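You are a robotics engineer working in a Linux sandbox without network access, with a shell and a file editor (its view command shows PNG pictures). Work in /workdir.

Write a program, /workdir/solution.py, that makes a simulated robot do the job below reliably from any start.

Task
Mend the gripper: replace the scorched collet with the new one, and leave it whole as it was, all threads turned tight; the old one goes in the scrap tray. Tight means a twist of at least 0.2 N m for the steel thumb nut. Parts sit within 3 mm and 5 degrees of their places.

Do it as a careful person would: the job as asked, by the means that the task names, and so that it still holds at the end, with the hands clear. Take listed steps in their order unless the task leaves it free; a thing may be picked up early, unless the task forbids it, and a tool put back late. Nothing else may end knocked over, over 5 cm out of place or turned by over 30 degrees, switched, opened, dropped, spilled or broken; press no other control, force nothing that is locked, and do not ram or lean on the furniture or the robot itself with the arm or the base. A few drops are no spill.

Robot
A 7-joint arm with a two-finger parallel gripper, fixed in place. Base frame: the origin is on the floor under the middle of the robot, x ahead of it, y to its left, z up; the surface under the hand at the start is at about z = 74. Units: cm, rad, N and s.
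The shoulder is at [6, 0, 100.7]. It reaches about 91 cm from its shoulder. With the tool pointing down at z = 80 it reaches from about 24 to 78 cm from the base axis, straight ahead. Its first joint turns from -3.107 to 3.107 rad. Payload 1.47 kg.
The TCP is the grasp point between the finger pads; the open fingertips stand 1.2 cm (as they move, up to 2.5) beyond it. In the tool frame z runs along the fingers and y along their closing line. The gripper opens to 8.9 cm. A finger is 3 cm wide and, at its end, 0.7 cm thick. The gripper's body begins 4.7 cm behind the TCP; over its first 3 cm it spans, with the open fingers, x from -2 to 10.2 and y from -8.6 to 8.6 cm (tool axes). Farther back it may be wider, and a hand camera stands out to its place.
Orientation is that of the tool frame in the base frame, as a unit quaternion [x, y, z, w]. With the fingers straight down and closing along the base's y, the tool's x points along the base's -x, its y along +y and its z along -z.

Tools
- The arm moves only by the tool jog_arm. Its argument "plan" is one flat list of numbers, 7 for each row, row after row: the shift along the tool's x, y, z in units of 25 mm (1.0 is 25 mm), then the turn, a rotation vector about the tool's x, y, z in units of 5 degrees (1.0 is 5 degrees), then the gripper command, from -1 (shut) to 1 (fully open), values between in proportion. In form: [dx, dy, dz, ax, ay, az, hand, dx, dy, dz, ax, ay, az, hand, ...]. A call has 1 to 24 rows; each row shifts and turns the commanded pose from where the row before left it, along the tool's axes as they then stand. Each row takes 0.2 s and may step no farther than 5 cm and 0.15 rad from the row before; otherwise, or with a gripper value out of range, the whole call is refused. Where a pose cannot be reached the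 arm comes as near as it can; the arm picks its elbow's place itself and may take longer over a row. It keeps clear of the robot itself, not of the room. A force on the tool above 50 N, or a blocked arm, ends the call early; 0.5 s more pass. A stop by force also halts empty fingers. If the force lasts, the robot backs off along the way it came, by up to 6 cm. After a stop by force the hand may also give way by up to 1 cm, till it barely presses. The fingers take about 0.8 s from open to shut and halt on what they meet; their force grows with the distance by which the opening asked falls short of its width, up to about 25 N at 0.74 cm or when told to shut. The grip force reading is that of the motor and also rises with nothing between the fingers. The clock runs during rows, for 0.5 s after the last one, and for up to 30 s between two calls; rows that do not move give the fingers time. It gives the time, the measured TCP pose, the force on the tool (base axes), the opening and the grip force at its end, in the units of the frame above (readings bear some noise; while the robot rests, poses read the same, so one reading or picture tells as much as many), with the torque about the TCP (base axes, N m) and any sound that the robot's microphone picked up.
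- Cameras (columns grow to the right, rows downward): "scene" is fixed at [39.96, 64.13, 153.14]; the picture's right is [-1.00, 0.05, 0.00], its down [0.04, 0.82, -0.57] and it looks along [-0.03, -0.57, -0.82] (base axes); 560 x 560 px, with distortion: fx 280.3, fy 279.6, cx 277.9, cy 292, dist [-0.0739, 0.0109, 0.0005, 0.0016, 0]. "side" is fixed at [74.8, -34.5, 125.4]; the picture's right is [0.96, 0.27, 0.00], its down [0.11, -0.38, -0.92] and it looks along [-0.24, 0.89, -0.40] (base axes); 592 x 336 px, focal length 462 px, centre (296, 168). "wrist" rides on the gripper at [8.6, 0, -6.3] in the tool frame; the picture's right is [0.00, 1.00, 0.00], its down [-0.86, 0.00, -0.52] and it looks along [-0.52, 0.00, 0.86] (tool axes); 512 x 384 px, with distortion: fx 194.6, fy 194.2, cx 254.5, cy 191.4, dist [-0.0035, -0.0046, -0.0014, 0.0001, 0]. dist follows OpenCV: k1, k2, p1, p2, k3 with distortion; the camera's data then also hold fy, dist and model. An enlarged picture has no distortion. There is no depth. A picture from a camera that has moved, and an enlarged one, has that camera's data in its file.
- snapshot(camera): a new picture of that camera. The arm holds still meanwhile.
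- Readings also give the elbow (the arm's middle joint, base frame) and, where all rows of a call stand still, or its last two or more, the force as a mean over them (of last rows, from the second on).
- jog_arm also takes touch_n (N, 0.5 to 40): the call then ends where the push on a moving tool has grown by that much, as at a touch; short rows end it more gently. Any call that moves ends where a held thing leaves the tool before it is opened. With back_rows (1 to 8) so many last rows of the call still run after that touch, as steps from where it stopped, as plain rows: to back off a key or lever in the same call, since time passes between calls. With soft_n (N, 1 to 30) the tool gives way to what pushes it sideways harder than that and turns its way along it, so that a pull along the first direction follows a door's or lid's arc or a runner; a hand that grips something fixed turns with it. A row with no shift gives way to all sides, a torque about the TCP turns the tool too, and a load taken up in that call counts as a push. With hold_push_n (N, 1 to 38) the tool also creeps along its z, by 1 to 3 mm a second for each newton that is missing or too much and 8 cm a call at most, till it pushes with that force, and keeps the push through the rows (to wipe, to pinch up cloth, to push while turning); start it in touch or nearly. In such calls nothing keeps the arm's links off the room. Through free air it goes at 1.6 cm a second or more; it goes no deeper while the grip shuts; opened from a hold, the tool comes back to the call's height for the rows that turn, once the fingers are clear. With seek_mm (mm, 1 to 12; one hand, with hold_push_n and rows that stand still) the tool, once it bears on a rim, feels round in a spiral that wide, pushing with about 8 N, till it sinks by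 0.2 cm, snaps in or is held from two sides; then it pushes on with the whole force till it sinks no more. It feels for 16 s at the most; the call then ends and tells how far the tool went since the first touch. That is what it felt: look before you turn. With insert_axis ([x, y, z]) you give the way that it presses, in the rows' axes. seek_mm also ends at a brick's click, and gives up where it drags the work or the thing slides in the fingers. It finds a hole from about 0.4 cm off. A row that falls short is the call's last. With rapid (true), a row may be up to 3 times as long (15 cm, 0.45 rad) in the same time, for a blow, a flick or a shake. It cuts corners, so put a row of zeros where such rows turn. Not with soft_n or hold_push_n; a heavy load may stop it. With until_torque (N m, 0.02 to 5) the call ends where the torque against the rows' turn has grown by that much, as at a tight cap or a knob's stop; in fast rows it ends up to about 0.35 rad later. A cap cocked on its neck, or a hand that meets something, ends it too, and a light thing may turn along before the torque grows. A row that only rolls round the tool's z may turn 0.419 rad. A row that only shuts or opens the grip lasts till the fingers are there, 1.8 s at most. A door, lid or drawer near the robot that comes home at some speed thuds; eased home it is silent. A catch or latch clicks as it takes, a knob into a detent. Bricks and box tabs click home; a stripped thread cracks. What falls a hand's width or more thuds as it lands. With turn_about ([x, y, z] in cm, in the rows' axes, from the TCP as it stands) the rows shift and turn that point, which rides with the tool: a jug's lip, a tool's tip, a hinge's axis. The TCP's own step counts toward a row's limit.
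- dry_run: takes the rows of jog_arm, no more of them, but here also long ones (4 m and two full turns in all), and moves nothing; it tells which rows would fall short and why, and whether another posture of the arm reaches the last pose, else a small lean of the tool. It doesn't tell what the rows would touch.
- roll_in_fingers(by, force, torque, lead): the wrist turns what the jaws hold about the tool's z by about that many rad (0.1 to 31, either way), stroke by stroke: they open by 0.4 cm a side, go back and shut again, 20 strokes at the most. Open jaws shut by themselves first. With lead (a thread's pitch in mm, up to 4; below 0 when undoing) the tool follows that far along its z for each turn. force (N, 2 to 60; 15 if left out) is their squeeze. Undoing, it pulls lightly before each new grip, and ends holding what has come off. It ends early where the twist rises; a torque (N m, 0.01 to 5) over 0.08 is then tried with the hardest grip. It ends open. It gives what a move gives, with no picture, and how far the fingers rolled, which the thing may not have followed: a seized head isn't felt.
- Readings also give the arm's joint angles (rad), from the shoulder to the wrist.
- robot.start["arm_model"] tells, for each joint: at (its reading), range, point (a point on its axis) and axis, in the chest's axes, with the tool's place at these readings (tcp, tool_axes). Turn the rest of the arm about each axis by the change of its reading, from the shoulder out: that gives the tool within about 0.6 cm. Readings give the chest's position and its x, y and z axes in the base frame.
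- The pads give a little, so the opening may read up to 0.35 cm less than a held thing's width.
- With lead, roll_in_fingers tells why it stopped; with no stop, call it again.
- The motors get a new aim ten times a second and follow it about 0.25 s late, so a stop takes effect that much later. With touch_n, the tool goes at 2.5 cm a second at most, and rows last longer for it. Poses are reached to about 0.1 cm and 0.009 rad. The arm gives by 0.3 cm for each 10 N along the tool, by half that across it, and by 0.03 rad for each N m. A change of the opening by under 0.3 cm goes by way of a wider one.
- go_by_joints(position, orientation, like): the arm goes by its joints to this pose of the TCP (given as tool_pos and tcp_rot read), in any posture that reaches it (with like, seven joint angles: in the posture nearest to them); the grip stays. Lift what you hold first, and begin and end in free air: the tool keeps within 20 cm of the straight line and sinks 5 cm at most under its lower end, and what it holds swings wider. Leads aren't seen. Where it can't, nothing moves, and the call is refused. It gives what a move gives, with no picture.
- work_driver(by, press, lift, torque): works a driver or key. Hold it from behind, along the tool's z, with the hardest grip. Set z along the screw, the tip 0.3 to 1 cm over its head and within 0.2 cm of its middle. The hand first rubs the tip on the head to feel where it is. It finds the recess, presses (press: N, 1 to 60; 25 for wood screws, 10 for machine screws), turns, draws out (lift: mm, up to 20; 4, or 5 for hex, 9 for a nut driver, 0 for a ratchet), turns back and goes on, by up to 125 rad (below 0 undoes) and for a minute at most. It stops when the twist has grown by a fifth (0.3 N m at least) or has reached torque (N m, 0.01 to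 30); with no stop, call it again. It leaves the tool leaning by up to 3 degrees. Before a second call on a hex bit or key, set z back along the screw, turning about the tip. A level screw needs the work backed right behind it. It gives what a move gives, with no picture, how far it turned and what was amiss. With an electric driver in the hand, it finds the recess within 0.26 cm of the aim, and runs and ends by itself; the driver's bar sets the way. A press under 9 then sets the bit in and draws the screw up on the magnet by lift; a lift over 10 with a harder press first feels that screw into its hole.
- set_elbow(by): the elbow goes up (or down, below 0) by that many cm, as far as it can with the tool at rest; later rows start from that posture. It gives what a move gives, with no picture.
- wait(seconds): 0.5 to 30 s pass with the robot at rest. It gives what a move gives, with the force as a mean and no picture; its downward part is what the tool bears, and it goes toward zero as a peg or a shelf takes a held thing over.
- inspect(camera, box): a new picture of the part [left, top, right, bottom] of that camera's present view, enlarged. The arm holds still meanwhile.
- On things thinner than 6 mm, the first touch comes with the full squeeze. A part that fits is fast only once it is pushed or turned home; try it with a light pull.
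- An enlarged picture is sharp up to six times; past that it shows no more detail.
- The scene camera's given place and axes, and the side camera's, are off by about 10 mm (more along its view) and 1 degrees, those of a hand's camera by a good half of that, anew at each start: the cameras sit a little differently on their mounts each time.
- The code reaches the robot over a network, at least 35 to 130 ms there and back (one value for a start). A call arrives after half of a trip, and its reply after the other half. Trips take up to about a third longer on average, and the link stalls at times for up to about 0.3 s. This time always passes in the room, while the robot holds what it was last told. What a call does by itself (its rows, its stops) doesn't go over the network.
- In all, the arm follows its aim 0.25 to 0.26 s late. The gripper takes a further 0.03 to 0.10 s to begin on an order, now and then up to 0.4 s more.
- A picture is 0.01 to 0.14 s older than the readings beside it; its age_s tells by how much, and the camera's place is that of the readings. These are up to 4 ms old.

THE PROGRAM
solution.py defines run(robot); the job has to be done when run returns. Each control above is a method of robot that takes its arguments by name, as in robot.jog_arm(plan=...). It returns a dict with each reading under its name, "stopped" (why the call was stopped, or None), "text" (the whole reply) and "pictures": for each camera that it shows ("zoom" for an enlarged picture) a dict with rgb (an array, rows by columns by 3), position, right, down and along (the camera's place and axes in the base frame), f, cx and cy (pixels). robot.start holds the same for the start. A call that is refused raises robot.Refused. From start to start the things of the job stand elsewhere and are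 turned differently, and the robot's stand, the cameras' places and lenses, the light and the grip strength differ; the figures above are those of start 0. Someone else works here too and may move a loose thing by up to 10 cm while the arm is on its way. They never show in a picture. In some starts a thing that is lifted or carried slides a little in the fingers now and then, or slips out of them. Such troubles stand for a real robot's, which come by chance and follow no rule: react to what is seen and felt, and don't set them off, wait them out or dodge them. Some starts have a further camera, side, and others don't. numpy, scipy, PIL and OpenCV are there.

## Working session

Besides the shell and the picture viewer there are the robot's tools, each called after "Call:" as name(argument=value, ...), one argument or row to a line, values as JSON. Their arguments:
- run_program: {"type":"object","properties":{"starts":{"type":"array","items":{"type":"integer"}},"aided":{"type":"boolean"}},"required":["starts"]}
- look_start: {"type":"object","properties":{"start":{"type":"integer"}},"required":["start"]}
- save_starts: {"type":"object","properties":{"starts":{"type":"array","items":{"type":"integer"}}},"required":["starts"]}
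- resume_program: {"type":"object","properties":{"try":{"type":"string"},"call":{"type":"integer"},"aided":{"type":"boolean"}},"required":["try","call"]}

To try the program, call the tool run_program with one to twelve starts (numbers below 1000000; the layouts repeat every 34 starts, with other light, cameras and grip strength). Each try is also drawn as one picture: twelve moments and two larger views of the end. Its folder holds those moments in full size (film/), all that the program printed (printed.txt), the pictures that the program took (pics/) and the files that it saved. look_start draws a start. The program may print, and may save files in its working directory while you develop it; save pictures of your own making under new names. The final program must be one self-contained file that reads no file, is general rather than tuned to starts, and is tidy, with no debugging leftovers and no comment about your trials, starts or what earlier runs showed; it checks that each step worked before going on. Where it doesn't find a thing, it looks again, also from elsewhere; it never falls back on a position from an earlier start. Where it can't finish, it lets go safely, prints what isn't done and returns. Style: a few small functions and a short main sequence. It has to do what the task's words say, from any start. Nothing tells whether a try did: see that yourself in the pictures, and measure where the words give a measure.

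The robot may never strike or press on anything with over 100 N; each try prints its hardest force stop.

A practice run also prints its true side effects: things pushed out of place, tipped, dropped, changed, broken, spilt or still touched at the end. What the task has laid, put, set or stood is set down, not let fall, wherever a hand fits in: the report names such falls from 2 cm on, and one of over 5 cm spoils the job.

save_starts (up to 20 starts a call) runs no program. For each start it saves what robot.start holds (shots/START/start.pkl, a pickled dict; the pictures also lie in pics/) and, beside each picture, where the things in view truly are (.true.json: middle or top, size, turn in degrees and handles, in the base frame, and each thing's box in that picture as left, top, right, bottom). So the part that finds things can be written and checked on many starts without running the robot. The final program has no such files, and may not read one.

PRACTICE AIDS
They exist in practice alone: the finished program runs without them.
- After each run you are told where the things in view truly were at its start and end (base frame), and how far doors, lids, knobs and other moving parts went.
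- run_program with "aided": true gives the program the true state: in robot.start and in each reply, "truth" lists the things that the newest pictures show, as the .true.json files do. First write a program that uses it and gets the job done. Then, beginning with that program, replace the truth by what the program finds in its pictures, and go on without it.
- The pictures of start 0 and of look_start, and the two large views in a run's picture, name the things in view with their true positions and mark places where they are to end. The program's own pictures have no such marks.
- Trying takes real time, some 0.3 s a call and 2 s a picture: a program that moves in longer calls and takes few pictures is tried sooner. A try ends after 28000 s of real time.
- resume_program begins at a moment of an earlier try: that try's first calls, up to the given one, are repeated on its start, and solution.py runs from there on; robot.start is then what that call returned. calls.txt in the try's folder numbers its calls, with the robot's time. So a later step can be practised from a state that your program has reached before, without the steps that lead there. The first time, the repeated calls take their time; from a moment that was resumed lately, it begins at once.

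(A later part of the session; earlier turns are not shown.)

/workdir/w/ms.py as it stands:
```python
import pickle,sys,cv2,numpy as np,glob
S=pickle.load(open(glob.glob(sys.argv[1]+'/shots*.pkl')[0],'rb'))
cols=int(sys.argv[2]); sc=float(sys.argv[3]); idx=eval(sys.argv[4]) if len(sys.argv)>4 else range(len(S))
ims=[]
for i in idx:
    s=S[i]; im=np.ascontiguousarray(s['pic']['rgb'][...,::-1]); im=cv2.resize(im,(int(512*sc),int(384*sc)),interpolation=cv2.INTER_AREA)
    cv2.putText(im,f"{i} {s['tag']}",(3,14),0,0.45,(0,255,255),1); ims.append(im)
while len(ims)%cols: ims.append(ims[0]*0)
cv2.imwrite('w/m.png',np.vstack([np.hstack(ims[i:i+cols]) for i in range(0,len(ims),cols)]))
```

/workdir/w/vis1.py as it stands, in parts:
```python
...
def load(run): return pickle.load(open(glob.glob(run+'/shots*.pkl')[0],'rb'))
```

```bash
cd /workdir; ls runs/010_start7 runs/010_start2; for k in 1 2 3 4 6 7; do echo == $k; grep -n -E "TIGHT|ROLL|torque grew|PUT steel" runs/010_start$k/log.txt | sed -e "s/'name': 'steel thumb nut', //; s/'size': \[2.7, 2.7, 1.5\], //" | cut -c1-190; done
```

```text
runs/010_start2:
calls.txt
film
film.png
log.txt
pics
printed.txt
shots.pkl
solution.py

runs/010_start7:
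calls.txt
film
film.png
log.txt
pics
printed.txt
shots.pkl
solution.py
== 1
77:PUT steel thumb nut [ 0.04  0.01 -0.01]
123:PUT steel thumb nut [0.03 0.03 0.03]
313:PUT steel thumb nut [ 0.    0.03 -0.12]
342:  spin err [-0.02 -0.06  0.16] 629.4 [60.43, -6.21, 86.88] yaw 15.3 tilt -0.0 0.1 F [-0.1, 1.0, 0.5] Tz -0.16 w 2.6 27.8 q -1.232 -0.901 {'stopped': 'stopped in row 9: the torque grew by
344:ROLL 668.7 [60.47, -6.23, 86.93] yaw -125.0 tilt -0.2 0.2 F [0.33, -0.17, -0.37] Tz -0.02 w 3.97 0.1 q -0.972 1.698 {'fingers rolled': 4.992, 'strokes': 5}
345:TIGHT 7 {'centre': [60.5, -6.2, 84.5], 'yaw': 87.0, 'tilt': 0, 'foot_top_z': [83.8, 85.3]}
349:  spin err [ 0.08 -0.02  0.03] 680.2 [60.55, -6.21, 86.86] yaw 127.5 tilt 0.2 -0.2 F [1.4, -0.2, 0.1] Tz -0.02 w 2.63 27.9 q -0.195 -2.398 {'stopped': 'stopped in row 3: the torque grew 
351:ROLL 692.1 [60.55, -6.07, 86.82] yaw -158.7 tilt 0.3 -0.2 F [0.33, -0.07, 0.17] Tz 0.01 w 4.03 0.1 q -0.641 2.445 {'fingers rolled': 4.992, 'strokes': 2}
352:TIGHT 8 {'centre': [60.5, -6.2, 84.5], 'yaw': 87.0, 'tilt': 0, 'foot_top_z': [83.8, 85.3]}
356:  spin err [-0.01 -0.11  0.04] 704.5 [60.52, -6.21, 86.77] yaw 127.3 tilt -0.1 0.1 F [-2.0, -1.0, 1.1] Tz -0.01 w 2.65 28.3 q 0.162 -2.286 {'stopped': 'stopped in row 3: the torque grew 
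358:ROLL 726.2 [60.47, -6.21, 86.73] yaw -128.9 tilt -0.0 -0.3 F [-0.08, 0.31, 0.0] Tz 0.0 w 4.01 0.1 q -0.405 2.011 {'fingers rolled': 4.992, 'strokes': 3}
359:TIGHT 9 {'centre': [60.5, -6.2, 84.5], 'yaw': 87.0, 'tilt': 0, 'foot_top_z': [83.8, 85.3]}
363:  spin err [ 0.08 -0.05  0.04] 738.0 [60.58, -6.26, 86.68] yaw 127.9 tilt -0.1 -0.1 F [1.2, 0.5, 0.6] Tz 0.02 w 2.66 28.2 q 0.271 -2.26 {'stopped': 'stopped in row 3: the torque grew by 
365:ROLL 750.2 [60.48, -6.3, 86.65] yaw -158.6 tilt -0.0 0.1 F [-0.28, 0.36, -0.01] Tz 0.01 w 4.01 0.0 q -0.473 2.498 {'fingers rolled': 4.992, 'strokes': 2}
366:TIGHT 10 {'centre': [60.5, -6.2, 84.5], 'yaw': 87.0, 'tilt': 0, 'foot_top_z': [83.8, 85.3]}
370:  spin err [ 0.13 -0.09  0.07] 762.7 [60.61, -6.34, 86.64] yaw 127.9 tilt 0.3 0.0 F [2.8, -0.6, 0.0] Tz -0.01 w 2.65 28.0 q 0.281 -2.258 {'stopped': 'stopped in row 3: the torque grew by
372:ROLL 774.7 [60.53, -6.16, 86.61] yaw -158.2 tilt 0.2 -0.1 F [0.03, -0.05, 0.0] Tz 0.03 w 4.01 0.0 q -0.461 2.499 {'fingers rolled': 4.992, 'strokes': 2}
373:TIGHT 11 {'centre': [60.5, -6.2, 84.5], 'yaw': 87.0, 'tilt': 0, 'foot_top_z': [83.8, 85.3]}
377:  spin err [-0.07  0.08  0.05] 787.2 [60.45, -6.08, 86.59] yaw 127.7 tilt -0.2 -0.2 F [-1.3, -0.5, 0.1] Tz 0.0 w 2.65 27.7 q 0.291 -2.246 {'stopped': 'stopped in row 3: the torque grew b
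379:ROLL 808.4 [60.5, -6.15, 86.55] yaw -128.0 tilt -0.1 0.1 F [-0.1, 0.07, 0.27] Tz -0.01 w 3.99 0.0 q -0.374 2.0 {'fingers rolled': 4.992, 'strokes': 3}
380:TIGHT 12 {'centre': [60.5, -6.2, 84.5], 'yaw': 87.0, 'tilt': 0, 'foot_top_z': [83.8, 85.3]}
384:  spin err [ 0.01 -0.01  0.06] 819.9 [60.48, -6.16, 86.54] yaw 128.2 tilt 0.3 -0.2 F [0.5, -0.6, 0.6] Tz 0.0 w 2.64 27.7 q 0.295 -2.255 {'stopped': 'stopped in row 2: the torque grew by 
386:ROLL 831.8 [60.43, -6.08, 86.48] yaw -158.4 tilt 0.2 -0.2 F [0.49, -0.11, -0.16] Tz 0.02 w 3.99 0.2 q -0.457 2.508 {'fingers rolled': 4.992, 'strokes': 2}
387:TIGHT 13 {'centre': [60.5, -6.2, 84.5], 'yaw': 87.0, 'tilt': 0, 'foot_top_z': [83.8, 85.3]}
408:PUT steel thumb nut [ 0.02  0.04 -0.1 ]
437:  spin err [-0.06 -0.01  0.08] 949.1 [60.43, -23.81, 86.7] yaw 8.0 tilt 0.1 0.2 F [0.4, 2.2, 0.0] Tz -0.13 w 2.66 28.1 q -0.052 -0.574 {'stopped': 'stopped in row 8: the torque grew by t
439:ROLL 980.3 [60.54, -23.73, 86.74] yaw -108.2 tilt -0.0 -0.2 F [0.07, -0.25, -0.19] Tz -0.02 w 4.05 0.1 q -0.525 1.278 {'fingers rolled': 4.992, 'strokes': 4}
440:TIGHT 7 {'centre': [60.5, -23.8, 84.5], 'yaw': 87.0, 'tilt': 0, 'foot_top_z': [83.8, 85.3]}
444:  spin err [-0.01  0.02  0.02] 991.2 [60.52, -23.72, 86.65] yaw 99.5 tilt -0.3 0.2 F [-2.1, 2.0, 0.7] Tz -0.03 w 2.6 28.4 q 0.126 -2.103 {'stopped': 'stopped in row 2: the torque grew by
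446:ROLL 1003.2 [60.5, -23.79, 86.62] yaw 173.3 tilt -0.5 0.1 F [0.0, -0.08, 0.13] Tz -0.02 w 4.01 0.1 q -0.679 2.583 {'fingers rolled': 4.992, 'strokes': 2}
447:TIGHT 8 {'centre': [60.5, -23.8, 84.5], 'yaw': 87.0, 'tilt': 0, 'foot_top_z': [83.8, 85.3]}
451:  spin err [ 0.02 -0.    0.03] 1015.8 [60.53, -23.8, 86.56] yaw 118.7 tilt -0.2 0.6 F [0.6, -0.1, -0.1] Tz -0.17 w 2.67 27.6 q 0.258 -2.396 {'stopped': 'stopped in row 2: the torque grew
453:ROLL 1036.7 [60.43, -23.8, 86.51] yaw -167.7 tilt -0.2 0.6 F [-0.25, -0.21, 0.01] Tz 0.03 w 4.06 0.0 q -0.606 2.272 {'fingers rolled': 4.992, 'strokes': 3}
454:TIGHT 9 {'centre': [60.5, -23.8, 84.5], 'yaw': 87.0, 'tilt': 0, 'foot_top_z': [83.8, 85.3]}
458:  spin err [ 0.05 -0.    0.1 ] 1048.7 [60.51, -23.79, 86.57] yaw 118.8 tilt 0.0 0.3 F [1.9, -0.5, -0.1] Tz -0.2 w 2.69 28.0 q 0.265 -2.389 {'stopped': 'stopped in row 2: the torque grew 
460:ROLL 1070.8 [60.5, -23.8, 86.59] yaw -170.5 tilt -0.2 0.2 F [-0.07, -0.11, 0.06] Tz -0.01 w 4.07 0.0 q -0.607 2.325 {'fingers rolled': 4.992, 'strokes': 3}
461:TIGHT 10 {'centre': [60.5, -23.8, 84.5], 'yaw': 87.0, 'tilt': 0, 'foot_top_z': [83.8, 85.3]}
465:  spin err [0.02 0.   0.08] 1083.3 [60.51, -23.78, 86.62] yaw 95.9 tilt 0.2 0.2 F [1.7, -1.3, -0.9] Tz -0.06 w 2.63 27.6 q 0.201 -2.014 {'stopped': 'stopped in row 3: the torque grew by 
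467:ROLL 1105.1 [60.36, -23.75, 86.59] yaw 162.6 tilt 0.4 0.1 F [0.06, 0.1, -0.05] Tz -0.01 w 4.03 0.0 q -0.689 2.759 {'fingers rolled': 4.992, 'strokes': 3}
468:TIGHT 11 {'centre': [60.5, -23.8, 84.5], 'yaw': 87.0, 'tilt': 0, 'foot_top_z': [83.8, 85.3]}
472:  spin err [ 0.1  -0.03  0.12] 1118.4 [60.5, -23.77, 86.64] yaw 95.6 tilt 0.0 -0.2 F [3.2, -1.1, 0.2] Tz -0.01 w 2.64 27.5 q 0.202 -2.002 {'stopped': 'stopped in row 3: the torque grew b
474:ROLL 1140.5 [60.51, -23.72, 86.52] yaw 163.3 tilt 0.0 0.2 F [-0.06, -0.07, -0.04] Tz 0.0 w 4.02 0.1 q -0.682 2.751 {'fingers rolled': 4.992, 'strokes': 3}
475:TIGHT 12 {'centre': [60.5, -23.8, 84.5], 'yaw': 87.0, 'tilt': 0, 'foot_top_z': [83.8, 85.3]}
479:  spin err [-0.01 -0.01  0.06] 1153.8 [60.52, -23.73, 86.48] yaw 96.2 tilt -0.6 -0.3 F [-0.7, -1.1, -0.2] Tz -0.03 w 2.65 28.0 q 0.204 -2.005 {'stopped': 'stopped in row 3: the torque gr
481:ROLL 1168.1 [60.54, -23.73, 86.3] yaw 68.1 tilt -0.3 -0.4 F [-0.05, 0.02, -0.2] Tz 0.02 w 4.04 0.1 q 0.12 -1.548 {'stopped': 'the twist at the wrist rose to the torque asked for', 'finge
482:TIGHT 13 {'centre': [60.5, -23.8, 84.5], 'yaw': 87.0, 'tilt': 0, 'foot_top_z': [83.8, 85.3]}
== 2
76:PUT steel thumb nut [ 0.02 -0.03  0.  ]
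121:PUT steel thumb nut [ 0.04  0.01 -0.03]
303:PUT steel thumb nut [ 0.04  0.08 -0.11]
332:  spin err [0.04 0.03 0.08] 653.2 [57.73, 34.85, 86.66] yaw -17.4 tilt -0.1 0.2 F [0.3, 0.3, -1.0] Tz -0.11 w 2.61 28.2 q 0.182 0.963 {'stopped': 'stopped in row 12: the torque grew by t
334:ROLL 667.9 [57.73, 34.84, 86.67] yaw 3.6 tilt -0.0 0.2 F [0.05, 0.1, 0.0] Tz -0.01 w 3.98 0.1 q 0.236 0.62 {'stopped': 'the twist at the wrist rose to the torque asked for', 'fingers rol
335:TIGHT 7 {'centre': [57.8, 34.9, 84.5], 'yaw': 23.0, 'tilt': 0, 'foot_top_z': [83.8, 85.3]}
352:PUT steel thumb nut [-0.    0.04 -0.17]
381:  spin err [-0.05 -0.08  0.12] 773.9 [70.24, 22.29, 86.96] yaw 104.5 tilt 0.0 -0.3 F [-0.9, -0.6, 0.3] Tz -0.1 w 2.69 28.1 q 0.323 -1.37 {'stopped': 'stopped in row 4: the torque grew by
383:ROLL 797.5 [70.22, 22.46, 86.94] yaw -0.6 tilt 0.3 -0.3 F [-0.08, -0.08, 0.0] Tz -0.03 w 4.1 0.0 q 0.017 0.358 {'fingers rolled': 4.992, 'strokes': 3}
384:TIGHT 7 {'centre': [70.2, 22.4, 84.5], 'yaw': 117.0, 'tilt': 0, 'foot_top_z': [83.8, 85.3]}
388:  spin err [-0.03 -0.01  0.06] 806.5 [70.16, 22.43, 86.93] yaw 161.0 tilt -0.5 0.2 F [-0.7, -0.8, 0.9] Tz -0.08 w 2.59 27.9 q 0.49 -2.304 {'stopped': 'stopped in row 2: the torque grew b
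390:ROLL 820.8 [70.2, 22.51, 86.87] yaw 127.8 tilt -0.2 0.4 F [0.03, -0.24, 0.11] Tz 0.01 w 3.94 0.1 q 0.394 -1.756 {'stopped': 'the twist at the wrist rose to the torque asked for', 'finger
391:TIGHT 8 {'centre': [70.2, 22.4, 84.5], 'yaw': 117.0, 'tilt': 0, 'foot_top_z': [83.8, 85.3]}
== 3
138:PUT steel thumb nut [ 0.02 -0.02 -0.02]
330:PUT steel thumb nut [ 0.   -0.03 -0.1 ]
367:  spin err [-0.02  0.01  0.1 ] 679.4 [60.49, -16.2, 86.79] yaw 78.7 tilt 0.2 0.1 F [-0.7, -1.1, 0.9] Tz -0.13 w 2.57 23.9 q 0.756 -1.381 {'stopped': 'stopped in row 4: the torque grew by
369:ROLL 702.4 [60.45, -16.19, 86.69] yaw -26.5 tilt 0.3 0.3 F [0.18, -0.26, 0.04] Tz 0.0 w 4.0 0.0 q 0.183 0.229 {'fingers rolled': 4.992, 'strokes': 3}
370:TIGHT 9 {'centre': [60.5, -16.2, 84.4], 'yaw': -122.0, 'tilt': 0, 'foot_top_z': [83.6, 85.1]}
373:  spin err [-0.06  0.06  0.03] 712.9 [60.43, -16.17, 86.69] yaw -22.4 tilt -0.3 0.4 F [-0.8, 0.3, 0.5] Tz -0.02 w 2.64 22.8 q 0.155 0.15 {'stopped': 'stopped in row 9: the torque grew by
375:ROLL 741.7 [60.52, -16.21, 86.72] yaw -26.3 tilt -0.4 0.7 F [0.21, -0.11, 0.05] Tz -0.02 w 4.06 0.0 q 0.056 0.18 {'stopped': 'the twist at the wrist rose to the torque asked for', 'finge
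376:TIGHT 10 {'centre': [60.5, -16.2, 84.4], 'yaw': -126.0, 'tilt': 0, 'foot_top_z': [83.6, 85.1]}
394:PUT steel thumb nut [-0.01  0.05 -0.12]
431:  spin err [-0.05  0.01  0.08] 866.2 [60.43, -33.75, 86.83] yaw -31.5 tilt 0.1 0.2 F [0.7, 0.2, 0.4] Tz 0.01 w 2.66 24.2 q -0.161 -0.072 {'stopped': 'stopped in row 10: the torque grew b
433:ROLL 895.4 [60.51, -33.8, 86.8] yaw -58.4 tilt 0.1 0.2 F [0.09, 0.07, 0.07] Tz -0.01 w 4.1 0.0 q -0.236 0.37 {'stopped': 'the twist at the wrist rose to the torque asked for', 'fingers r
434:TIGHT 9 {'centre': [60.5, -33.8, 84.3], 'yaw': -156.0, 'tilt': 0, 'foot_top_z': [83.6, 85.1]}
== 4
77:PUT steel thumb nut [0.01 0.06 0.03]
123:PUT steel thumb nut [-0.05 -0.   -0.01]
307:PUT steel thumb nut [-0.07 -0.01 -0.1 ]
340:  spin err [-0.02 -0.01  0.11] 645.8 [54.22, 38.39, 86.94] yaw 135.3 tilt -0.1 0.1 F [0.7, -0.8, 0.5] Tz -0.08 w 2.58 21.6 q 0.817 -1.363 {'stopped': 'stopped in row 4: the torque grew b
342:ROLL 667.9 [54.17, 38.41, 86.84] yaw 29.8 tilt 0.1 0.6 F [0.37, 0.12, -0.09] Tz -0.01 w 3.94 0.0 q 0.4 0.302 {'fingers rolled': 4.992, 'strokes': 3}
343:TIGHT 8 {'centre': [54.2, 38.4, 84.5], 'yaw': -76.0, 'tilt': 0, 'foot_top_z': [83.7, 85.2]}
346:  spin err [-0.01 -0.01  0.09] 675.6 [54.17, 38.38, 86.91] yaw 169.7 tilt -0.5 0.0 F [-1.8, -1.7, 0.7] Tz -0.1 w 2.67 21.8 q 0.792 -1.974 {'stopped': 'stopped in row 3: the torque grew b
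348:ROLL 687.6 [54.25, 38.38, 86.83] yaw -116.7 tilt -0.5 -0.1 F [0.02, 0.21, -0.07] Tz -0.03 w 4.08 0.0 q -0.218 2.623 {'fingers rolled': 4.992, 'strokes': 2}
349:TIGHT 9 {'centre': [54.2, 38.4, 84.5], 'yaw': -96.0, 'tilt': 0, 'foot_top_z': [83.7, 85.2]}
353:  spin err [-0.02  0.02  0.03] 700.0 [54.23, 38.38, 86.77] yaw 179.4 tilt -0.1 0.3 F [-0.1, 1.6, 0.1] Tz -0.11 w 2.7 21.8 q 0.689 -2.187 {'stopped': 'stopped in row 2: the torque grew by
355:ROLL 711.6 [54.24, 38.41, 86.72] yaw -106.8 tilt -0.1 0.5 F [0.22, 0.17, 0.2] Tz -0.02 w 4.1 0.0 q -0.206 2.449 {'fingers rolled': 4.992, 'strokes': 2}
356:TIGHT 10 {'centre': [54.2, 38.4, 84.5], 'yaw': -112.0, 'tilt': 0, 'foot_top_z': [83.7, 85.2]}
360:  spin err [ 0.04 -0.01 -0.  ] 726.9 [54.23, 38.39, 86.69] yaw 12.3 tilt 0.3 -0.2 F [0.9, -0.4, -0.4] Tz 0.04 w 2.7 22.1 q 0.148 0.518 {'stopped': 'stopped in row 10: the torque grew by 
362:ROLL 749.6 [54.34, 38.29, 86.66] yaw -93.9 tilt 0.2 0.1 F [-0.72, 0.27, 0.13] Tz -0.03 w 4.09 0.2 q -0.178 2.241 {'fingers rolled': 4.992, 'strokes': 3}
363:TIGHT 11 {'centre': [54.2, 38.4, 84.5], 'yaw': -128.0, 'tilt': 0, 'foot_top_z': [83.7, 85.2]}
367:  spin err [-0.04  0.04  0.1 ] 761.5 [54.28, 38.37, 86.73] yaw 174.7 tilt 0.2 -0.0 F [-0.2, 0.1, 0.9] Tz -0.05 w 2.7 21.8 q 0.651 -2.115 {'stopped': 'stopped in row 2: the torque grew by
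369:ROLL 775.9 [54.23, 38.42, 86.69] yaw -111.8 tilt 0.2 -0.1 F [-0.21, 0.0, -0.01] Tz -0.02 w 4.02 0.1 q -0.241 2.531 {'fingers rolled': 4.992, 'strokes': 2}
370:TIGHT 12 {'centre': [54.2, 38.4, 84.5], 'yaw': -156.0, 'tilt': 0, 'foot_top_z': [83.7, 85.2]}
374:  spin err [ 0.02 -0.03  0.05] 788.4 [54.28, 38.39, 86.67] yaw 179.9 tilt -0.0 -0.1 F [-0.2, -0.5, 1.4] Tz -0.18 w 2.68 21.7 q 0.663 -2.201 {'stopped': 'stopped in row 2: the torque grew
376:ROLL 799.8 [54.24, 38.44, 86.66] yaw -106.3 tilt 0.1 -0.1 F [0.01, -0.11, -0.11] Tz 0.01 w 4.08 0.0 q -0.227 2.442 {'fingers rolled': 4.992, 'strokes': 2}
377:TIGHT 13 {'centre': [54.2, 38.4, 84.5], 'yaw': -157.0, 'tilt': 0, 'foot_top_z': [83.7, 85.2]}
398:PUT steel thumb nut [0.1  0.04 0.41]
== 6
77:PUT steel thumb nut [ 0.02  0.05 -0.06]
122:PUT steel thumb nut [ 0.12 -0.07  0.01]
310:PUT steel thumb nut [0.11 0.05 0.45]
343:  spin err [0.06 0.07 0.09] 660.5 [50.92, 49.14, 87.34] yaw 32.3 tilt 0.1 0.1 F [0.2, 0.3, 0.3] Tz -0.14 w 2.6 27.9 q 0.298 0.377 {'stopped': 'stopped in row 10: the torque grew by the a
345:ROLL 690.9 [50.71, 48.89, 87.37] yaw -88.1 tilt 0.1 0.2 F [0.16, 0.04, -0.09] Tz -0.03 w 3.95 0.2 q -0.11 2.327 {'fingers rolled': 4.992, 'strokes': 4}
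346:TIGHT 8 {'centre': [50.7, 49.0, 84.5], 'yaw': 45.0, 'tilt': 0, 'foot_top_z': [83.7, 85.3]}
350:  spin err [0.02 0.04 0.07] 703.2 [50.76, 48.99, 87.36] yaw 176.6 tilt 0.1 -0.0 F [-0.1, 0.9, -0.2] Tz -0.02 w 2.61 27.7 q 0.661 -2.004 {'stopped': 'stopped in row 2: the torque grew by 
352:ROLL 724.9 [50.69, 49.0, 87.33] yaw -114.7 tilt 0.1 0.1 F [0.04, 0.15, -0.02] Tz 0.0 w 3.96 0.1 q -0.283 2.73 {'fingers rolled': 4.992, 'strokes': 3}
353:TIGHT 9 {'centre': [50.7, 49.0, 84.5], 'yaw': 15.0, 'tilt': 0, 'foot_top_z': [83.7, 85.2]}
357:  spin err [ 0.03 -0.01  0.07] 738.0 [50.74, 48.99, 87.35] yaw 171.7 tilt 0.1 -0.0 F [1.3, -0.1, -0.3] Tz 0.06 w 2.64 27.5 q 0.586 -1.946 {'stopped': 'stopped in row 3: the torque grew b
359:ROLL 753.4 [50.69, 48.98, 87.34] yaw -114.9 tilt -0.2 -0.1 F [-0.16, 0.08, 0.02] Tz -0.02 w 3.96 0.0 q -0.29 2.728 {'fingers rolled': 4.992, 'strokes': 2}
360:TIGHT 10 {'centre': [50.7, 49.0, 84.5], 'yaw': -17.0, 'tilt': 0, 'foot_top_z': [83.7, 85.2]}
364:  spin err [-0.03  0.03  0.09] 766.5 [50.65, 49.01, 87.4] yaw 173.3 tilt 0.2 0.2 F [0.2, -1.1, 1.3] Tz 0.02 w 2.63 27.9 q 0.59 -1.97 {'stopped': 'stopped in row 2: the torque grew by the
366:ROLL 782.5 [50.68, 49.02, 87.37] yaw -113.0 tilt 0.3 0.0 F [0.28, -0.22, 0.24] Tz 0.04 w 3.99 0.2 q -0.288 2.697 {'fingers rolled': 4.992, 'strokes': 2}
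367:TIGHT 11 {'centre': [50.7, 49.0, 84.5], 'yaw': -32.0, 'tilt': 0, 'foot_top_z': [83.7, 85.2]}
371:  spin err [ 0.06 -0.01  0.06] 795.5 [50.77, 49.0, 87.34] yaw -171.9 tilt 0.1 0.2 F [-0.2, 0.7, 0.0] Tz 0.02 w 2.66 28.5 q 0.63 -2.218 {'stopped': 'stopped in row 2: the torque grew by t
373:ROLL 810.2 [50.77, 48.99, 87.3] yaw -98.1 tilt 0.2 0.2 F [-0.41, 0.4, 0.24] Tz 0.02 w 4.04 0.1 q -0.244 2.45 {'fingers rolled': 4.992, 'strokes': 2}
374:TIGHT 12 {'centre': [50.7, 49.0, 84.5], 'yaw': -60.0, 'tilt': 0, 'foot_top_z': [83.7, 85.2]}
378:  spin err [0.01 0.02 0.06] 822.7 [50.77, 49.02, 87.29] yaw -168.2 tilt 0.2 0.1 F [-0.3, 1.4, 0.1] Tz -0.01 w 2.67 27.6 q 0.635 -2.278 {'stopped': 'stopped in row 2: the torque grew by t
380:ROLL 839.3 [50.71, 49.0, 87.28] yaw 160.5 tilt -0.0 -0.2 F [-0.06, -0.11, -0.33] Tz 0.0 w 4.03 0.1 q 0.538 -1.766 {'stopped': 'the twist at the wrist rose to the torque asked for', 'fing
381:TIGHT 13 {'centre': [50.7, 49.0, 84.5], 'yaw': -59.0, 'tilt': 0, 'foot_top_z': [83.7, 85.2]}
400:PUT steel thumb nut [ 0.01  0.01 -0.12]
401:  spin err [0.05 0.04 0.15] 880.9 [63.18, 36.61, 86.84] yaw 39.0 tilt 0.3 0.2 F [0.7, 0.9, 0.8] Tz -0.01 w 2.61 28.1 q 0.122 -0.066 {'stopped': 'stopped in row 10: the torque grew by the
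403:ROLL 909.8 [63.16, 36.56, 86.75] yaw -72.0 tilt 0.0 -0.2 F [0.13, -0.01, 0.15] Tz -0.01 w 3.93 0.0 q -0.194 1.754 {'fingers rolled': 4.992, 'strokes': 5}
404:TIGHT 0 {'centre': [63.1, 36.6, 85.0], 'yaw': 62.0, 'tilt': 0, 'foot_top_z': [84.2, 85.7]}
412:  spin err [-0.03 -0.01  0.08] 931.3 [63.11, 36.54, 86.71] yaw 175.6 tilt -0.2 0.2 F [-0.4, 0.8, -0.5] Tz -0.09 w 2.6 27.9 q 0.546 -2.302 {'stopped': 'stopped in row 2: the torque grew b
414:ROLL 943.3 [63.14, 36.49, 86.69] yaw -110.5 tilt -0.2 0.3 F [0.18, 0.31, -0.8] Tz 0.01 w 3.97 0.0 q -0.305 2.381 {'fingers rolled': 4.992, 'strokes': 2}
415:TIGHT 2 {'centre': [63.1, 36.6, 84.8], 'yaw': -147.0, 'tilt': 0, 'foot_top_z': [84.1, 85.6]}
419:  spin err [-0.04  0.04  0.03] 956.0 [63.07, 36.57, 86.65] yaw 164.9 tilt 0.3 -0.0 F [-1.5, -1.2, -0.4] Tz -0.05 w 2.63 27.7 q 0.511 -2.119 {'stopped': 'stopped in row 3: the torque grew
421:ROLL 968.9 [63.1, 36.57, 86.63] yaw 156.6 tilt 0.2 -0.0 F [0.09, -0.04, -0.09] Tz 0.01 w 3.91 0.1 q 0.485 -1.983 {'stopped': 'the twist at the wrist rose to the torque asked for', 'finge
422:TIGHT 3 {'centre': [63.1, 36.6, 84.8], 'yaw': -158.0, 'tilt': 0, 'foot_top_z': [84.1, 85.6]}
== 7
77:PUT steel thumb nut [ 0.07 -0.01  0.01]
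122:PUT steel thumb nut [ 0.03  0.03 -0.01]
308:PUT steel thumb nut [ 0.02  0.07 -0.18]
337:  spin err [-0.02  0.04 -0.01] 631.4 [60.49, -11.21, 86.7] yaw -97.3 tilt 0.1 0.1 F [1.6, 0.9, 0.4] Tz -0.06 w 2.6 22.2 q -2.417 1.752 {'stopped': 'stopped in row 14: the torque grew by 
339:ROLL 662.5 [60.48, -11.17, 86.58] yaw -21.0 tilt 0.5 0.3 F [-0.16, -0.14, 0.02] Tz -0.02 w 4.0 0.1 q -1.923 0.681 {'fingers rolled': 4.992, 'strokes': 3}
340:TIGHT 7 {'centre': [60.5, -11.2, 84.5], 'yaw': -115.0, 'tilt': 0, 'foot_top_z': [83.7, 85.2]}
343:  spin err [0.05 0.02 0.12] 670.5 [60.5, -11.15, 86.65] yaw 106.6 tilt -0.3 0.4 F [-0.1, 0.8, -1.7] Tz -0.01 w 2.63 21.8 q -1.682 -1.422 {'stopped': 'stopped in row 3: the torque grew by
345:ROLL 694.0 [60.61, -11.2, 86.62] yaw 0.7 tilt -0.3 0.6 F [-0.02, 0.13, 0.09] Tz 0.01 w 3.99 0.2 q -1.841 0.344 {'fingers rolled': 4.992, 'strokes': 3}
346:TIGHT 8 {'centre': [60.5, -11.2, 84.5], 'yaw': -151.0, 'tilt': 0, 'foot_top_z': [83.7, 85.2]}
349:  spin err [-0.06  0.01  0.06] 700.9 [60.53, -11.19, 86.61] yaw 127.7 tilt 0.1 -0.2 F [0.0, -0.6, -0.3] Tz 0.0 w 2.66 21.5 q -1.646 -1.77 {'stopped': 'stopped in row 2: the torque grew b
351:ROLL 725.1 [60.4, -11.2, 86.53] yaw 21.8 tilt 0.1 -0.1 F [-0.03, 0.07, -0.12] Tz 0.03 w 4.03 0.0 q -1.794 0.009 {'fingers rolled': 4.992, 'strokes': 3}
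352:TIGHT 9 {'centre': [60.5, -11.2, 84.5], 'yaw': -170.0, 'tilt': 0, 'foot_top_z': [83.7, 85.2]}
355:  spin err [0.08 0.03 0.08] 731.8 [60.5, -11.14, 86.55] yaw 105.1 tilt -0.0 0.3 F [-0.5, 0.3, 0.2] Tz -0.04 w 2.67 22.2 q -1.667 -1.386 {'stopped': 'stopped in row 3: the torque grew by 
357:ROLL 753.0 [60.55, -11.19, 86.48] yaw -0.8 tilt 0.1 0.1 F [-0.25, 0.13, 0.0] Tz -0.04 w 4.1 0.1 q -1.85 0.374 {'fingers rolled': 4.992, 'strokes': 3}
358:TIGHT 10 {'centre': [60.5, -11.2, 84.5], 'yaw': -172.0, 'tilt': 0, 'foot_top_z': [83.7, 85.2]}
361:  spin err [-0.06  0.    0.07] 760.5 [60.51, -11.2, 86.47] yaw 110.4 tilt -0.3 0.1 F [-1.1, 0.0, 0.4] Tz -0.02 w 2.7 22.4 q -1.665 -1.477 {'stopped': 'stopped in row 2: the torque grew b
363:ROLL 781.3 [60.62, -11.24, 86.4] yaw -119.3 tilt -0.4 0.3 F [-0.22, 0.15, -0.29] Tz 0.02 w 4.06 0.1 q -2.196 2.248 {'fingers rolled': 4.992, 'strokes': 3}
364:TIGHT 11 {'centre': [60.5, -11.2, 84.5], 'yaw': -172.0, 'tilt': 0, 'foot_top_z': [83.7, 85.2]}
368:  spin err [-0.07  0.01  0.06] 792.4 [60.52, -11.24, 86.41] yaw 105.3 tilt -0.1 0.1 F [-0.3, 1.0, 0.9] Tz -0.02 w 2.69 21.8 q -1.686 -1.396 {'stopped': 'stopped in row 3: the torque grew
370:ROLL 822.3 [60.51, -11.2, 86.34] yaw -9.3 tilt 0.1 0.2 F [0.11, 0.08, -0.29] Tz -0.02 w 4.07 0.1 q -1.899 0.496 {'stopped': 'the twist at the wrist rose to the torque asked for', 'finger
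371:TIGHT 12 {'centre': [60.5, -11.2, 84.5], 'yaw': -171.0, 'tilt': 0, 'foot_top_z': [83.7, 85.2]}
388:PUT steel thumb nut [0.03 0.01 0.31]
```

```bash
cd /workdir; python3 - <<'EOF'
import pickle
for k in (7,2,1):
    S=pickle.load(open(f'runs/010_start{k}/shots.pkl','rb'))
    print('start',k)
    for i,s in enumerate(S):
        if i>=44:
            print(i,s['tag'],[(t['name'].split()[-2][:5],t['centre'],t['tilt'],t['foot_top_z']) for t in s['truth'] if any(x in t['name'] for x in('plate','spacer')) and t['centre'][2]>79])
EOF
python3 w/ms.py runs/010_start7 4 0.75 "range(47,59)"
```

```text
start 7
44 lifted black stripper plate [('keepe', [60.6, -19.9, 80.6], 0, [80.2, 81.0]), ('strip', [48.3, -11.3, 87.0], 0, [86.6, 87.4]), ('white', [60.5, -11.2, 82.0], 0, [81.0, 83.0]), ('white', [60.5, -28.8, 82.0], 0, [81.0, 83.0])]
45 carried black stripper plate [('keepe', [60.6, -19.9, 80.6], 0, [80.2, 81.0]), ('strip', [60.6, -20.2, 86.9], 0, [86.5, 87.4]), ('white', [60.5, -11.2, 82.0], 0, [81.0, 83.0]), ('white', [60.5, -28.8, 82.0], 0, [81.0, 83.0])]
46 hover steel thumb nut [('keepe', [60.6, -19.9, 80.6], 0, [80.2, 81.0]), ('strip', [60.5, -20.0, 83.4], 0, [83.0, 83.8]), ('white', [60.5, -11.2, 82.0], 0, [81.0, 83.0]), ('white', [60.5, -28.8, 82.0], 0, [81.0, 83.0])]
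47 lifted steel thumb nut [('keepe', [60.6, -19.9, 80.6], 0, [80.2, 81.0]), ('strip', [60.5, -20.0, 83.4], 0, [83.0, 83.8]), ('white', [60.5, -11.2, 82.0], 0, [81.0, 83.0]), ('white', [60.5, -28.8, 82.0], 0, [81.0, 83.0])]
48 carried steel thumb nut [('keepe', [60.6, -19.9, 80.6], 0, [80.2, 81.0]), ('strip', [60.5, -20.0, 83.4], 0, [83.0, 83.8]), ('white', [60.5, -11.2, 82.0], 0, [81.0, 83.0]), ('white', [60.5, -28.8, 82.0], 0, [81.0, 83.0])]
49 tight [('keepe', [60.6, -19.9, 80.9], 2, [80.0, 81.7]), ('strip', [60.5, -19.9, 83.7], 2, [82.8, 84.5]), ('white', [60.5, -11.2, 81.9], 2, [80.9, 83.0]), ('white', [60.5, -28.8, 82.7], 3, [81.6, 83.7])]
50 tight [('keepe', [60.5, -19.9, 81.0], 3, [80.0, 81.9]), ('strip', [60.5, -19.9, 83.7], 3, [82.8, 84.7]), ('white', [60.5, -11.2, 81.9], 3, [80.8, 82.9]), ('white', [60.5, -28.8, 82.8], 3, [81.8, 83.9])]
51 tight [('keepe', [60.5, -20.0, 81.0], 4, [80.0, 82.1]), ('strip', [60.4, -19.9, 83.8], 4, [82.8, 84.9]), ('white', [60.5, -11.2, 81.9], 4, [80.8, 82.9]), ('white', [60.5, -28.8, 82.9], 4, [81.9, 84.0])]
52 tight [('keepe', [60.5, -20.0, 81.0], 4, [80.0, 82.1]), ('strip', [60.4, -19.9, 83.8], 4, [82.8, 84.9]), ('white', [60.5, -11.2, 81.9], 4, [80.8, 82.9]), ('white', [60.5, -28.8, 83.0], 4, [81.9, 84.1])]
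53 tight [('keepe', [60.5, -20.0, 81.0], 4, [80.0, 82.1]), ('strip', [60.5, -19.9, 83.8], 4, [82.8, 84.9]), ('white', [60.5, -11.2, 81.9], 4, [80.8, 82.9]), ('white', [60.5, -28.8, 83.0], 4, [81.9, 84.1])]
54 tight [('keepe', [60.5, -20.0, 81.1], 4, [80.0, 82.1]), ('strip', [60.5, -19.9, 83.8], 4, [82.8, 84.9]), ('white', [60.5, -11.2, 81.9], 4, [80.8, 82.9]), ('white', [60.5, -28.8, 83.0], 4, [82.0, 84.1])]
55 hover steel thumb nut [('keepe', [60.5, -20.0, 81.1], 4, [80.0, 82.1]), ('strip', [60.5, -19.9, 83.8], 4, [82.8, 84.9]), ('white', [60.5, -11.2, 81.9], 4, [80.8, 82.9]), ('white', [60.5, -28.8, 83.0], 4, [82.0, 84.1])]
56 lifted steel thumb nut [('keepe', [60.5, -20.0, 81.1], 4, [80.0, 82.1]), ('strip', [60.5, -19.9, 83.8], 4, [82.8, 84.9]), ('white', [60.5, -11.2, 81.9], 4, [80.8, 82.9]), ('white', [60.5, -28.8, 83.0], 4, [82.0, 84.1])]
57 carried steel thumb nut [('keepe', [60.5, -20.0, 81.1], 4, [80.0, 82.1]), ('strip', [60.5, -19.9, 83.8], 4, [82.8, 84.9]), ('white', [60.5, -11.2, 81.9], 4, [80.8, 82.9]), ('white', [60.5, -28.8, 83.0], 4, [82.0, 84.1])]
58 over end [('keepe', [60.5, -20.0, 81.0], 4, [80.0, 82.1]), ('strip', [60.5, -19.9, 83.8], 4, [82.8, 84.9]), ('white', [60.5, -11.2, 81.9], 4, [80.8, 82.9]), ('white', [60.5, -28.8, 83.0], 4, [81.9, 84.0])]
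start 2
44 lifted black stripper plate [('keepe', [64.0, 28.7, 80.6], 0, [80.2, 81.0]), ('strip', [49.2, 26.6, 86.9], 0, [86.5, 87.3]), ('white', [57.7, 34.8, 82.0], 0, [81.0, 83.0]), ('white', [70.3, 22.5, 82.0], 0, [81.0, 83.0])]
45 carried black stripper plate [('keepe', [64.0, 28.7, 80.6], 0, [80.2, 81.0]), ('strip', [64.2, 28.3, 86.9], 0, [86.5, 87.3]), ('white', [57.7, 34.8, 82.0], 0, [81.0, 83.0]), ('white', [70.3, 22.5, 82.0], 0, [81.0, 83.0])]
46 hover steel thumb nut [('keepe', [64.0, 28.7, 80.6], 0, [80.2, 81.0]), ('strip', [64.0, 28.7, 83.4], 0, [83.0, 83.8]), ('white', [57.7, 34.8, 82.0], 0, [81.0, 83.0]), ('white', [70.3, 22.4, 82.0], 0, [81.0, 83.0])]
47 lifted steel thumb nut [('keepe', [64.0, 28.7, 80.6], 0, [80.2, 81.0]), ('strip', [64.0, 28.7, 83.4], 0, [83.0, 83.8]), ('white', [57.7, 34.8, 82.0], 0, [81.0, 83.0]), ('white', [70.3, 22.4, 82.0], 0, [81.0, 83.0])]
48 carried steel thumb nut [('keepe', [64.0, 28.7, 80.6], 0, [80.2, 81.0]), ('strip', [64.0, 28.7, 83.4], 0, [83.0, 83.8]), ('white', [57.7, 34.8, 82.0], 0, [81.0, 83.0]), ('white', [70.3, 22.4, 82.0], 0, [81.0, 83.0])]
49 tight [('keepe', [64.0, 28.7, 80.7], 1, [80.1, 81.3]), ('strip', [64.0, 28.7, 83.5], 1, [82.9, 84.1]), ('white', [57.7, 34.8, 82.0], 1, [80.9, 83.0]), ('white', [70.2, 22.5, 82.3], 1, [81.2, 83.3])]
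50 hover steel thumb nut [('keepe', [64.0, 28.7, 80.7], 1, [80.1, 81.3]), ('strip', [64.0, 28.7, 83.5], 1, [82.9, 84.1]), ('white', [57.7, 34.8, 82.0], 1, [80.9, 83.0]), ('white', [70.2, 22.5, 82.3], 1, [81.2, 83.3])]
51 lifted steel thumb nut [('keepe', [64.0, 28.7, 80.7], 1, [80.1, 81.3]), ('strip', [64.0, 28.7, 83.5], 1, [82.9, 84.1]), ('white', [57.7, 34.8, 82.0], 1, [80.9, 83.0]), ('white', [70.2, 22.5, 82.3], 1, [81.2, 83.3])]
52 carried steel thumb nut [('keepe', [64.0, 28.7, 80.7], 1, [80.1, 81.3]), ('strip', [64.0, 28.7, 83.5], 1, [82.9, 84.1]), ('white', [57.7, 34.8, 82.0], 1, [80.9, 83.0]), ('white', [70.2, 22.5, 82.3], 1, [81.2, 83.3])]
53 tight [('keepe', [64.0, 28.7, 80.6], 0, [80.2, 81.0]), ('strip', [64.0, 28.6, 83.4], 0, [83.0, 83.8]), ('white', [57.7, 34.8, 82.0], 0, [81.0, 83.0]), ('white', [70.2, 22.4, 82.0], 0, [81.0, 83.0])]
54 tight [('keepe', [64.0, 28.7, 80.6], 0, [80.2, 81.0]), ('strip', [64.0, 28.6, 83.4], 0, [83.0, 83.8]), ('white', [57.7, 34.8, 82.0], 0, [81.0, 83.0]), ('white', [70.2, 22.4, 82.0], 0, [81.0, 83.0])]
55 over end [('keepe', [64.0, 28.7, 80.6], 0, [80.2, 81.0]), ('strip', [64.0, 28.6, 83.4], 0, [83.0, 83.8]), ('white', [57.7, 34.8, 82.0], 0, [81.0, 83.0]), ('white', [70.2, 22.4, 82.0], 0, [81.0, 83.0])]
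start 1
44 lifted black stripper plate [('strip', [48.6, -6.0, 87.1], 0, [86.6, 87.5]), ('white', [60.5, -6.2, 80.8], 0, [79.8, 81.8])]
45 carried black stripper plate [('strip', [60.6, -14.9, 86.7], 0, [86.3, 87.2]), ('white', [60.5, -6.2, 80.8], 0, [79.8, 81.8]), ('white', [60.5, -23.8, 80.8], 0, [79.8, 81.8])]
46 hover steel thumb nut [('strip', [60.5, -14.9, 82.2], 0, [81.8, 82.6]), ('white', [60.5, -6.2, 80.8], 0, [79.8, 81.8])]
47 lifted steel thumb nut [('strip', [60.5, -14.9, 82.2], 0, [81.8, 82.6]), ('white', [60.5, -6.2, 80.8], 0, [79.8, 81.8])]
48 carried steel thumb nut [('strip', [60.5, -14.9, 82.2], 0, [81.8, 82.6]), ('white', [60.5, -6.2, 80.8], 0, [79.8, 81.8])]
49 tight [('strip', [60.5, -14.9, 82.2], 0, [81.8, 82.6]), ('white', [60.5, -6.2, 80.8], 0, [79.8, 81.8])]
50 tight [('strip', [60.5, -14.9, 82.2], 0, [81.8, 82.6]), ('white', [60.5, -6.2, 80.8], 0, [79.8, 81.8])]
51 tight [('strip', [60.5, -14.9, 82.2], 0, [81.8, 82.6]), ('white', [60.5, -6.2, 80.8], 0, [79.8, 81.8])]
52 tight [('strip', [60.5, -14.9, 82.2], 0, [81.8, 82.6]), ('white', [60.5, -6.2, 80.8], 0, [79.8, 81.8])]
53 tight [('strip', [60.5, -14.9, 82.2], 0, [81.8, 82.6]), ('white', [60.5, -6.2, 80.8], 0, [79.8, 81.8])]
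54 tight [('strip', [60.5, -14.9, 82.2], 0, [81.8, 82.6]), ('white', [60.5, -6.2, 80.8], 0, [79.8, 81.8])]
55 tight [('strip', [60.5, -14.9, 82.2], 0, [81.8, 82.6]), ('white', [60.5, -6.2, 80.8], 0, [79.8, 81.8])]
56 hover steel thumb nut [('strip', [60.5, -14.9, 82.2], 0, [81.8, 82.6]), ('white', [60.5, -6.2, 80.8], 0, [79.8, 81.8])]
57 lifted steel thumb nut [('strip', [60.5, -14.9, 82.2], 0, [81.8, 82.6]), ('white', [60.5, -6.2, 80.8], 0, [79.8, 81.8])]
58 carried steel thumb nut [('strip', [60.5, -14.9, 82.2], 0, [81.8, 82.6]), ('white', [60.5, -6.2, 80.8], 0, [79.8, 81.8])]
59 tight [('strip', [60.5, -14.9, 82.2], 0, [81.8, 82.6]), ('white', [60.5, -6.2, 80.8], 0, [79.8, 81.8]), ('white', [60.5, -23.8, 80.8], 0, [79.8, 81.8])]
60 tight [('strip', [60.5, -14.9, 82.2], 0, [81.8, 82.6]), ('white', [60.5, -6.2, 80.8], 0, [79.8, 81.8])]
61 tight [('strip', [60.5, -14.9, 82.2], 0, [81.8, 82.6]), ('white', [60.5, -6.2, 80.8], 0, [79.8, 81.8])]
62 tight [('strip', [60.5, -14.9, 82.2], 0, [81.8, 82.6]), ('white', [60.5, -6.2, 80.8], 0, [79.8, 81.8])]
63 tight [('strip', [60.5, -14.9, 82.2], 0, [81.8, 82.6]), ('white', [60.5, -6.2, 80.8], 0, [79.8, 81.8])]
64 tight [('strip', [60.5, -14.9, 82.2], 0, [81.8, 82.6]), ('white', [60.5, -6.2, 80.8], 0, [79.8, 81.8])]
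65 tight [('strip', [60.5, -14.9, 82.2], 0, [81.8, 82.6]), ('white', [60.5, -6.2, 80.8], 0, [79.8, 81.8])]
66 over end [('strip', [60.5, -14.9, 82.2], 0, [81.8, 82.6]), ('white', [60.5, -6.2, 80.8], 0, [79.8, 81.8])]
```

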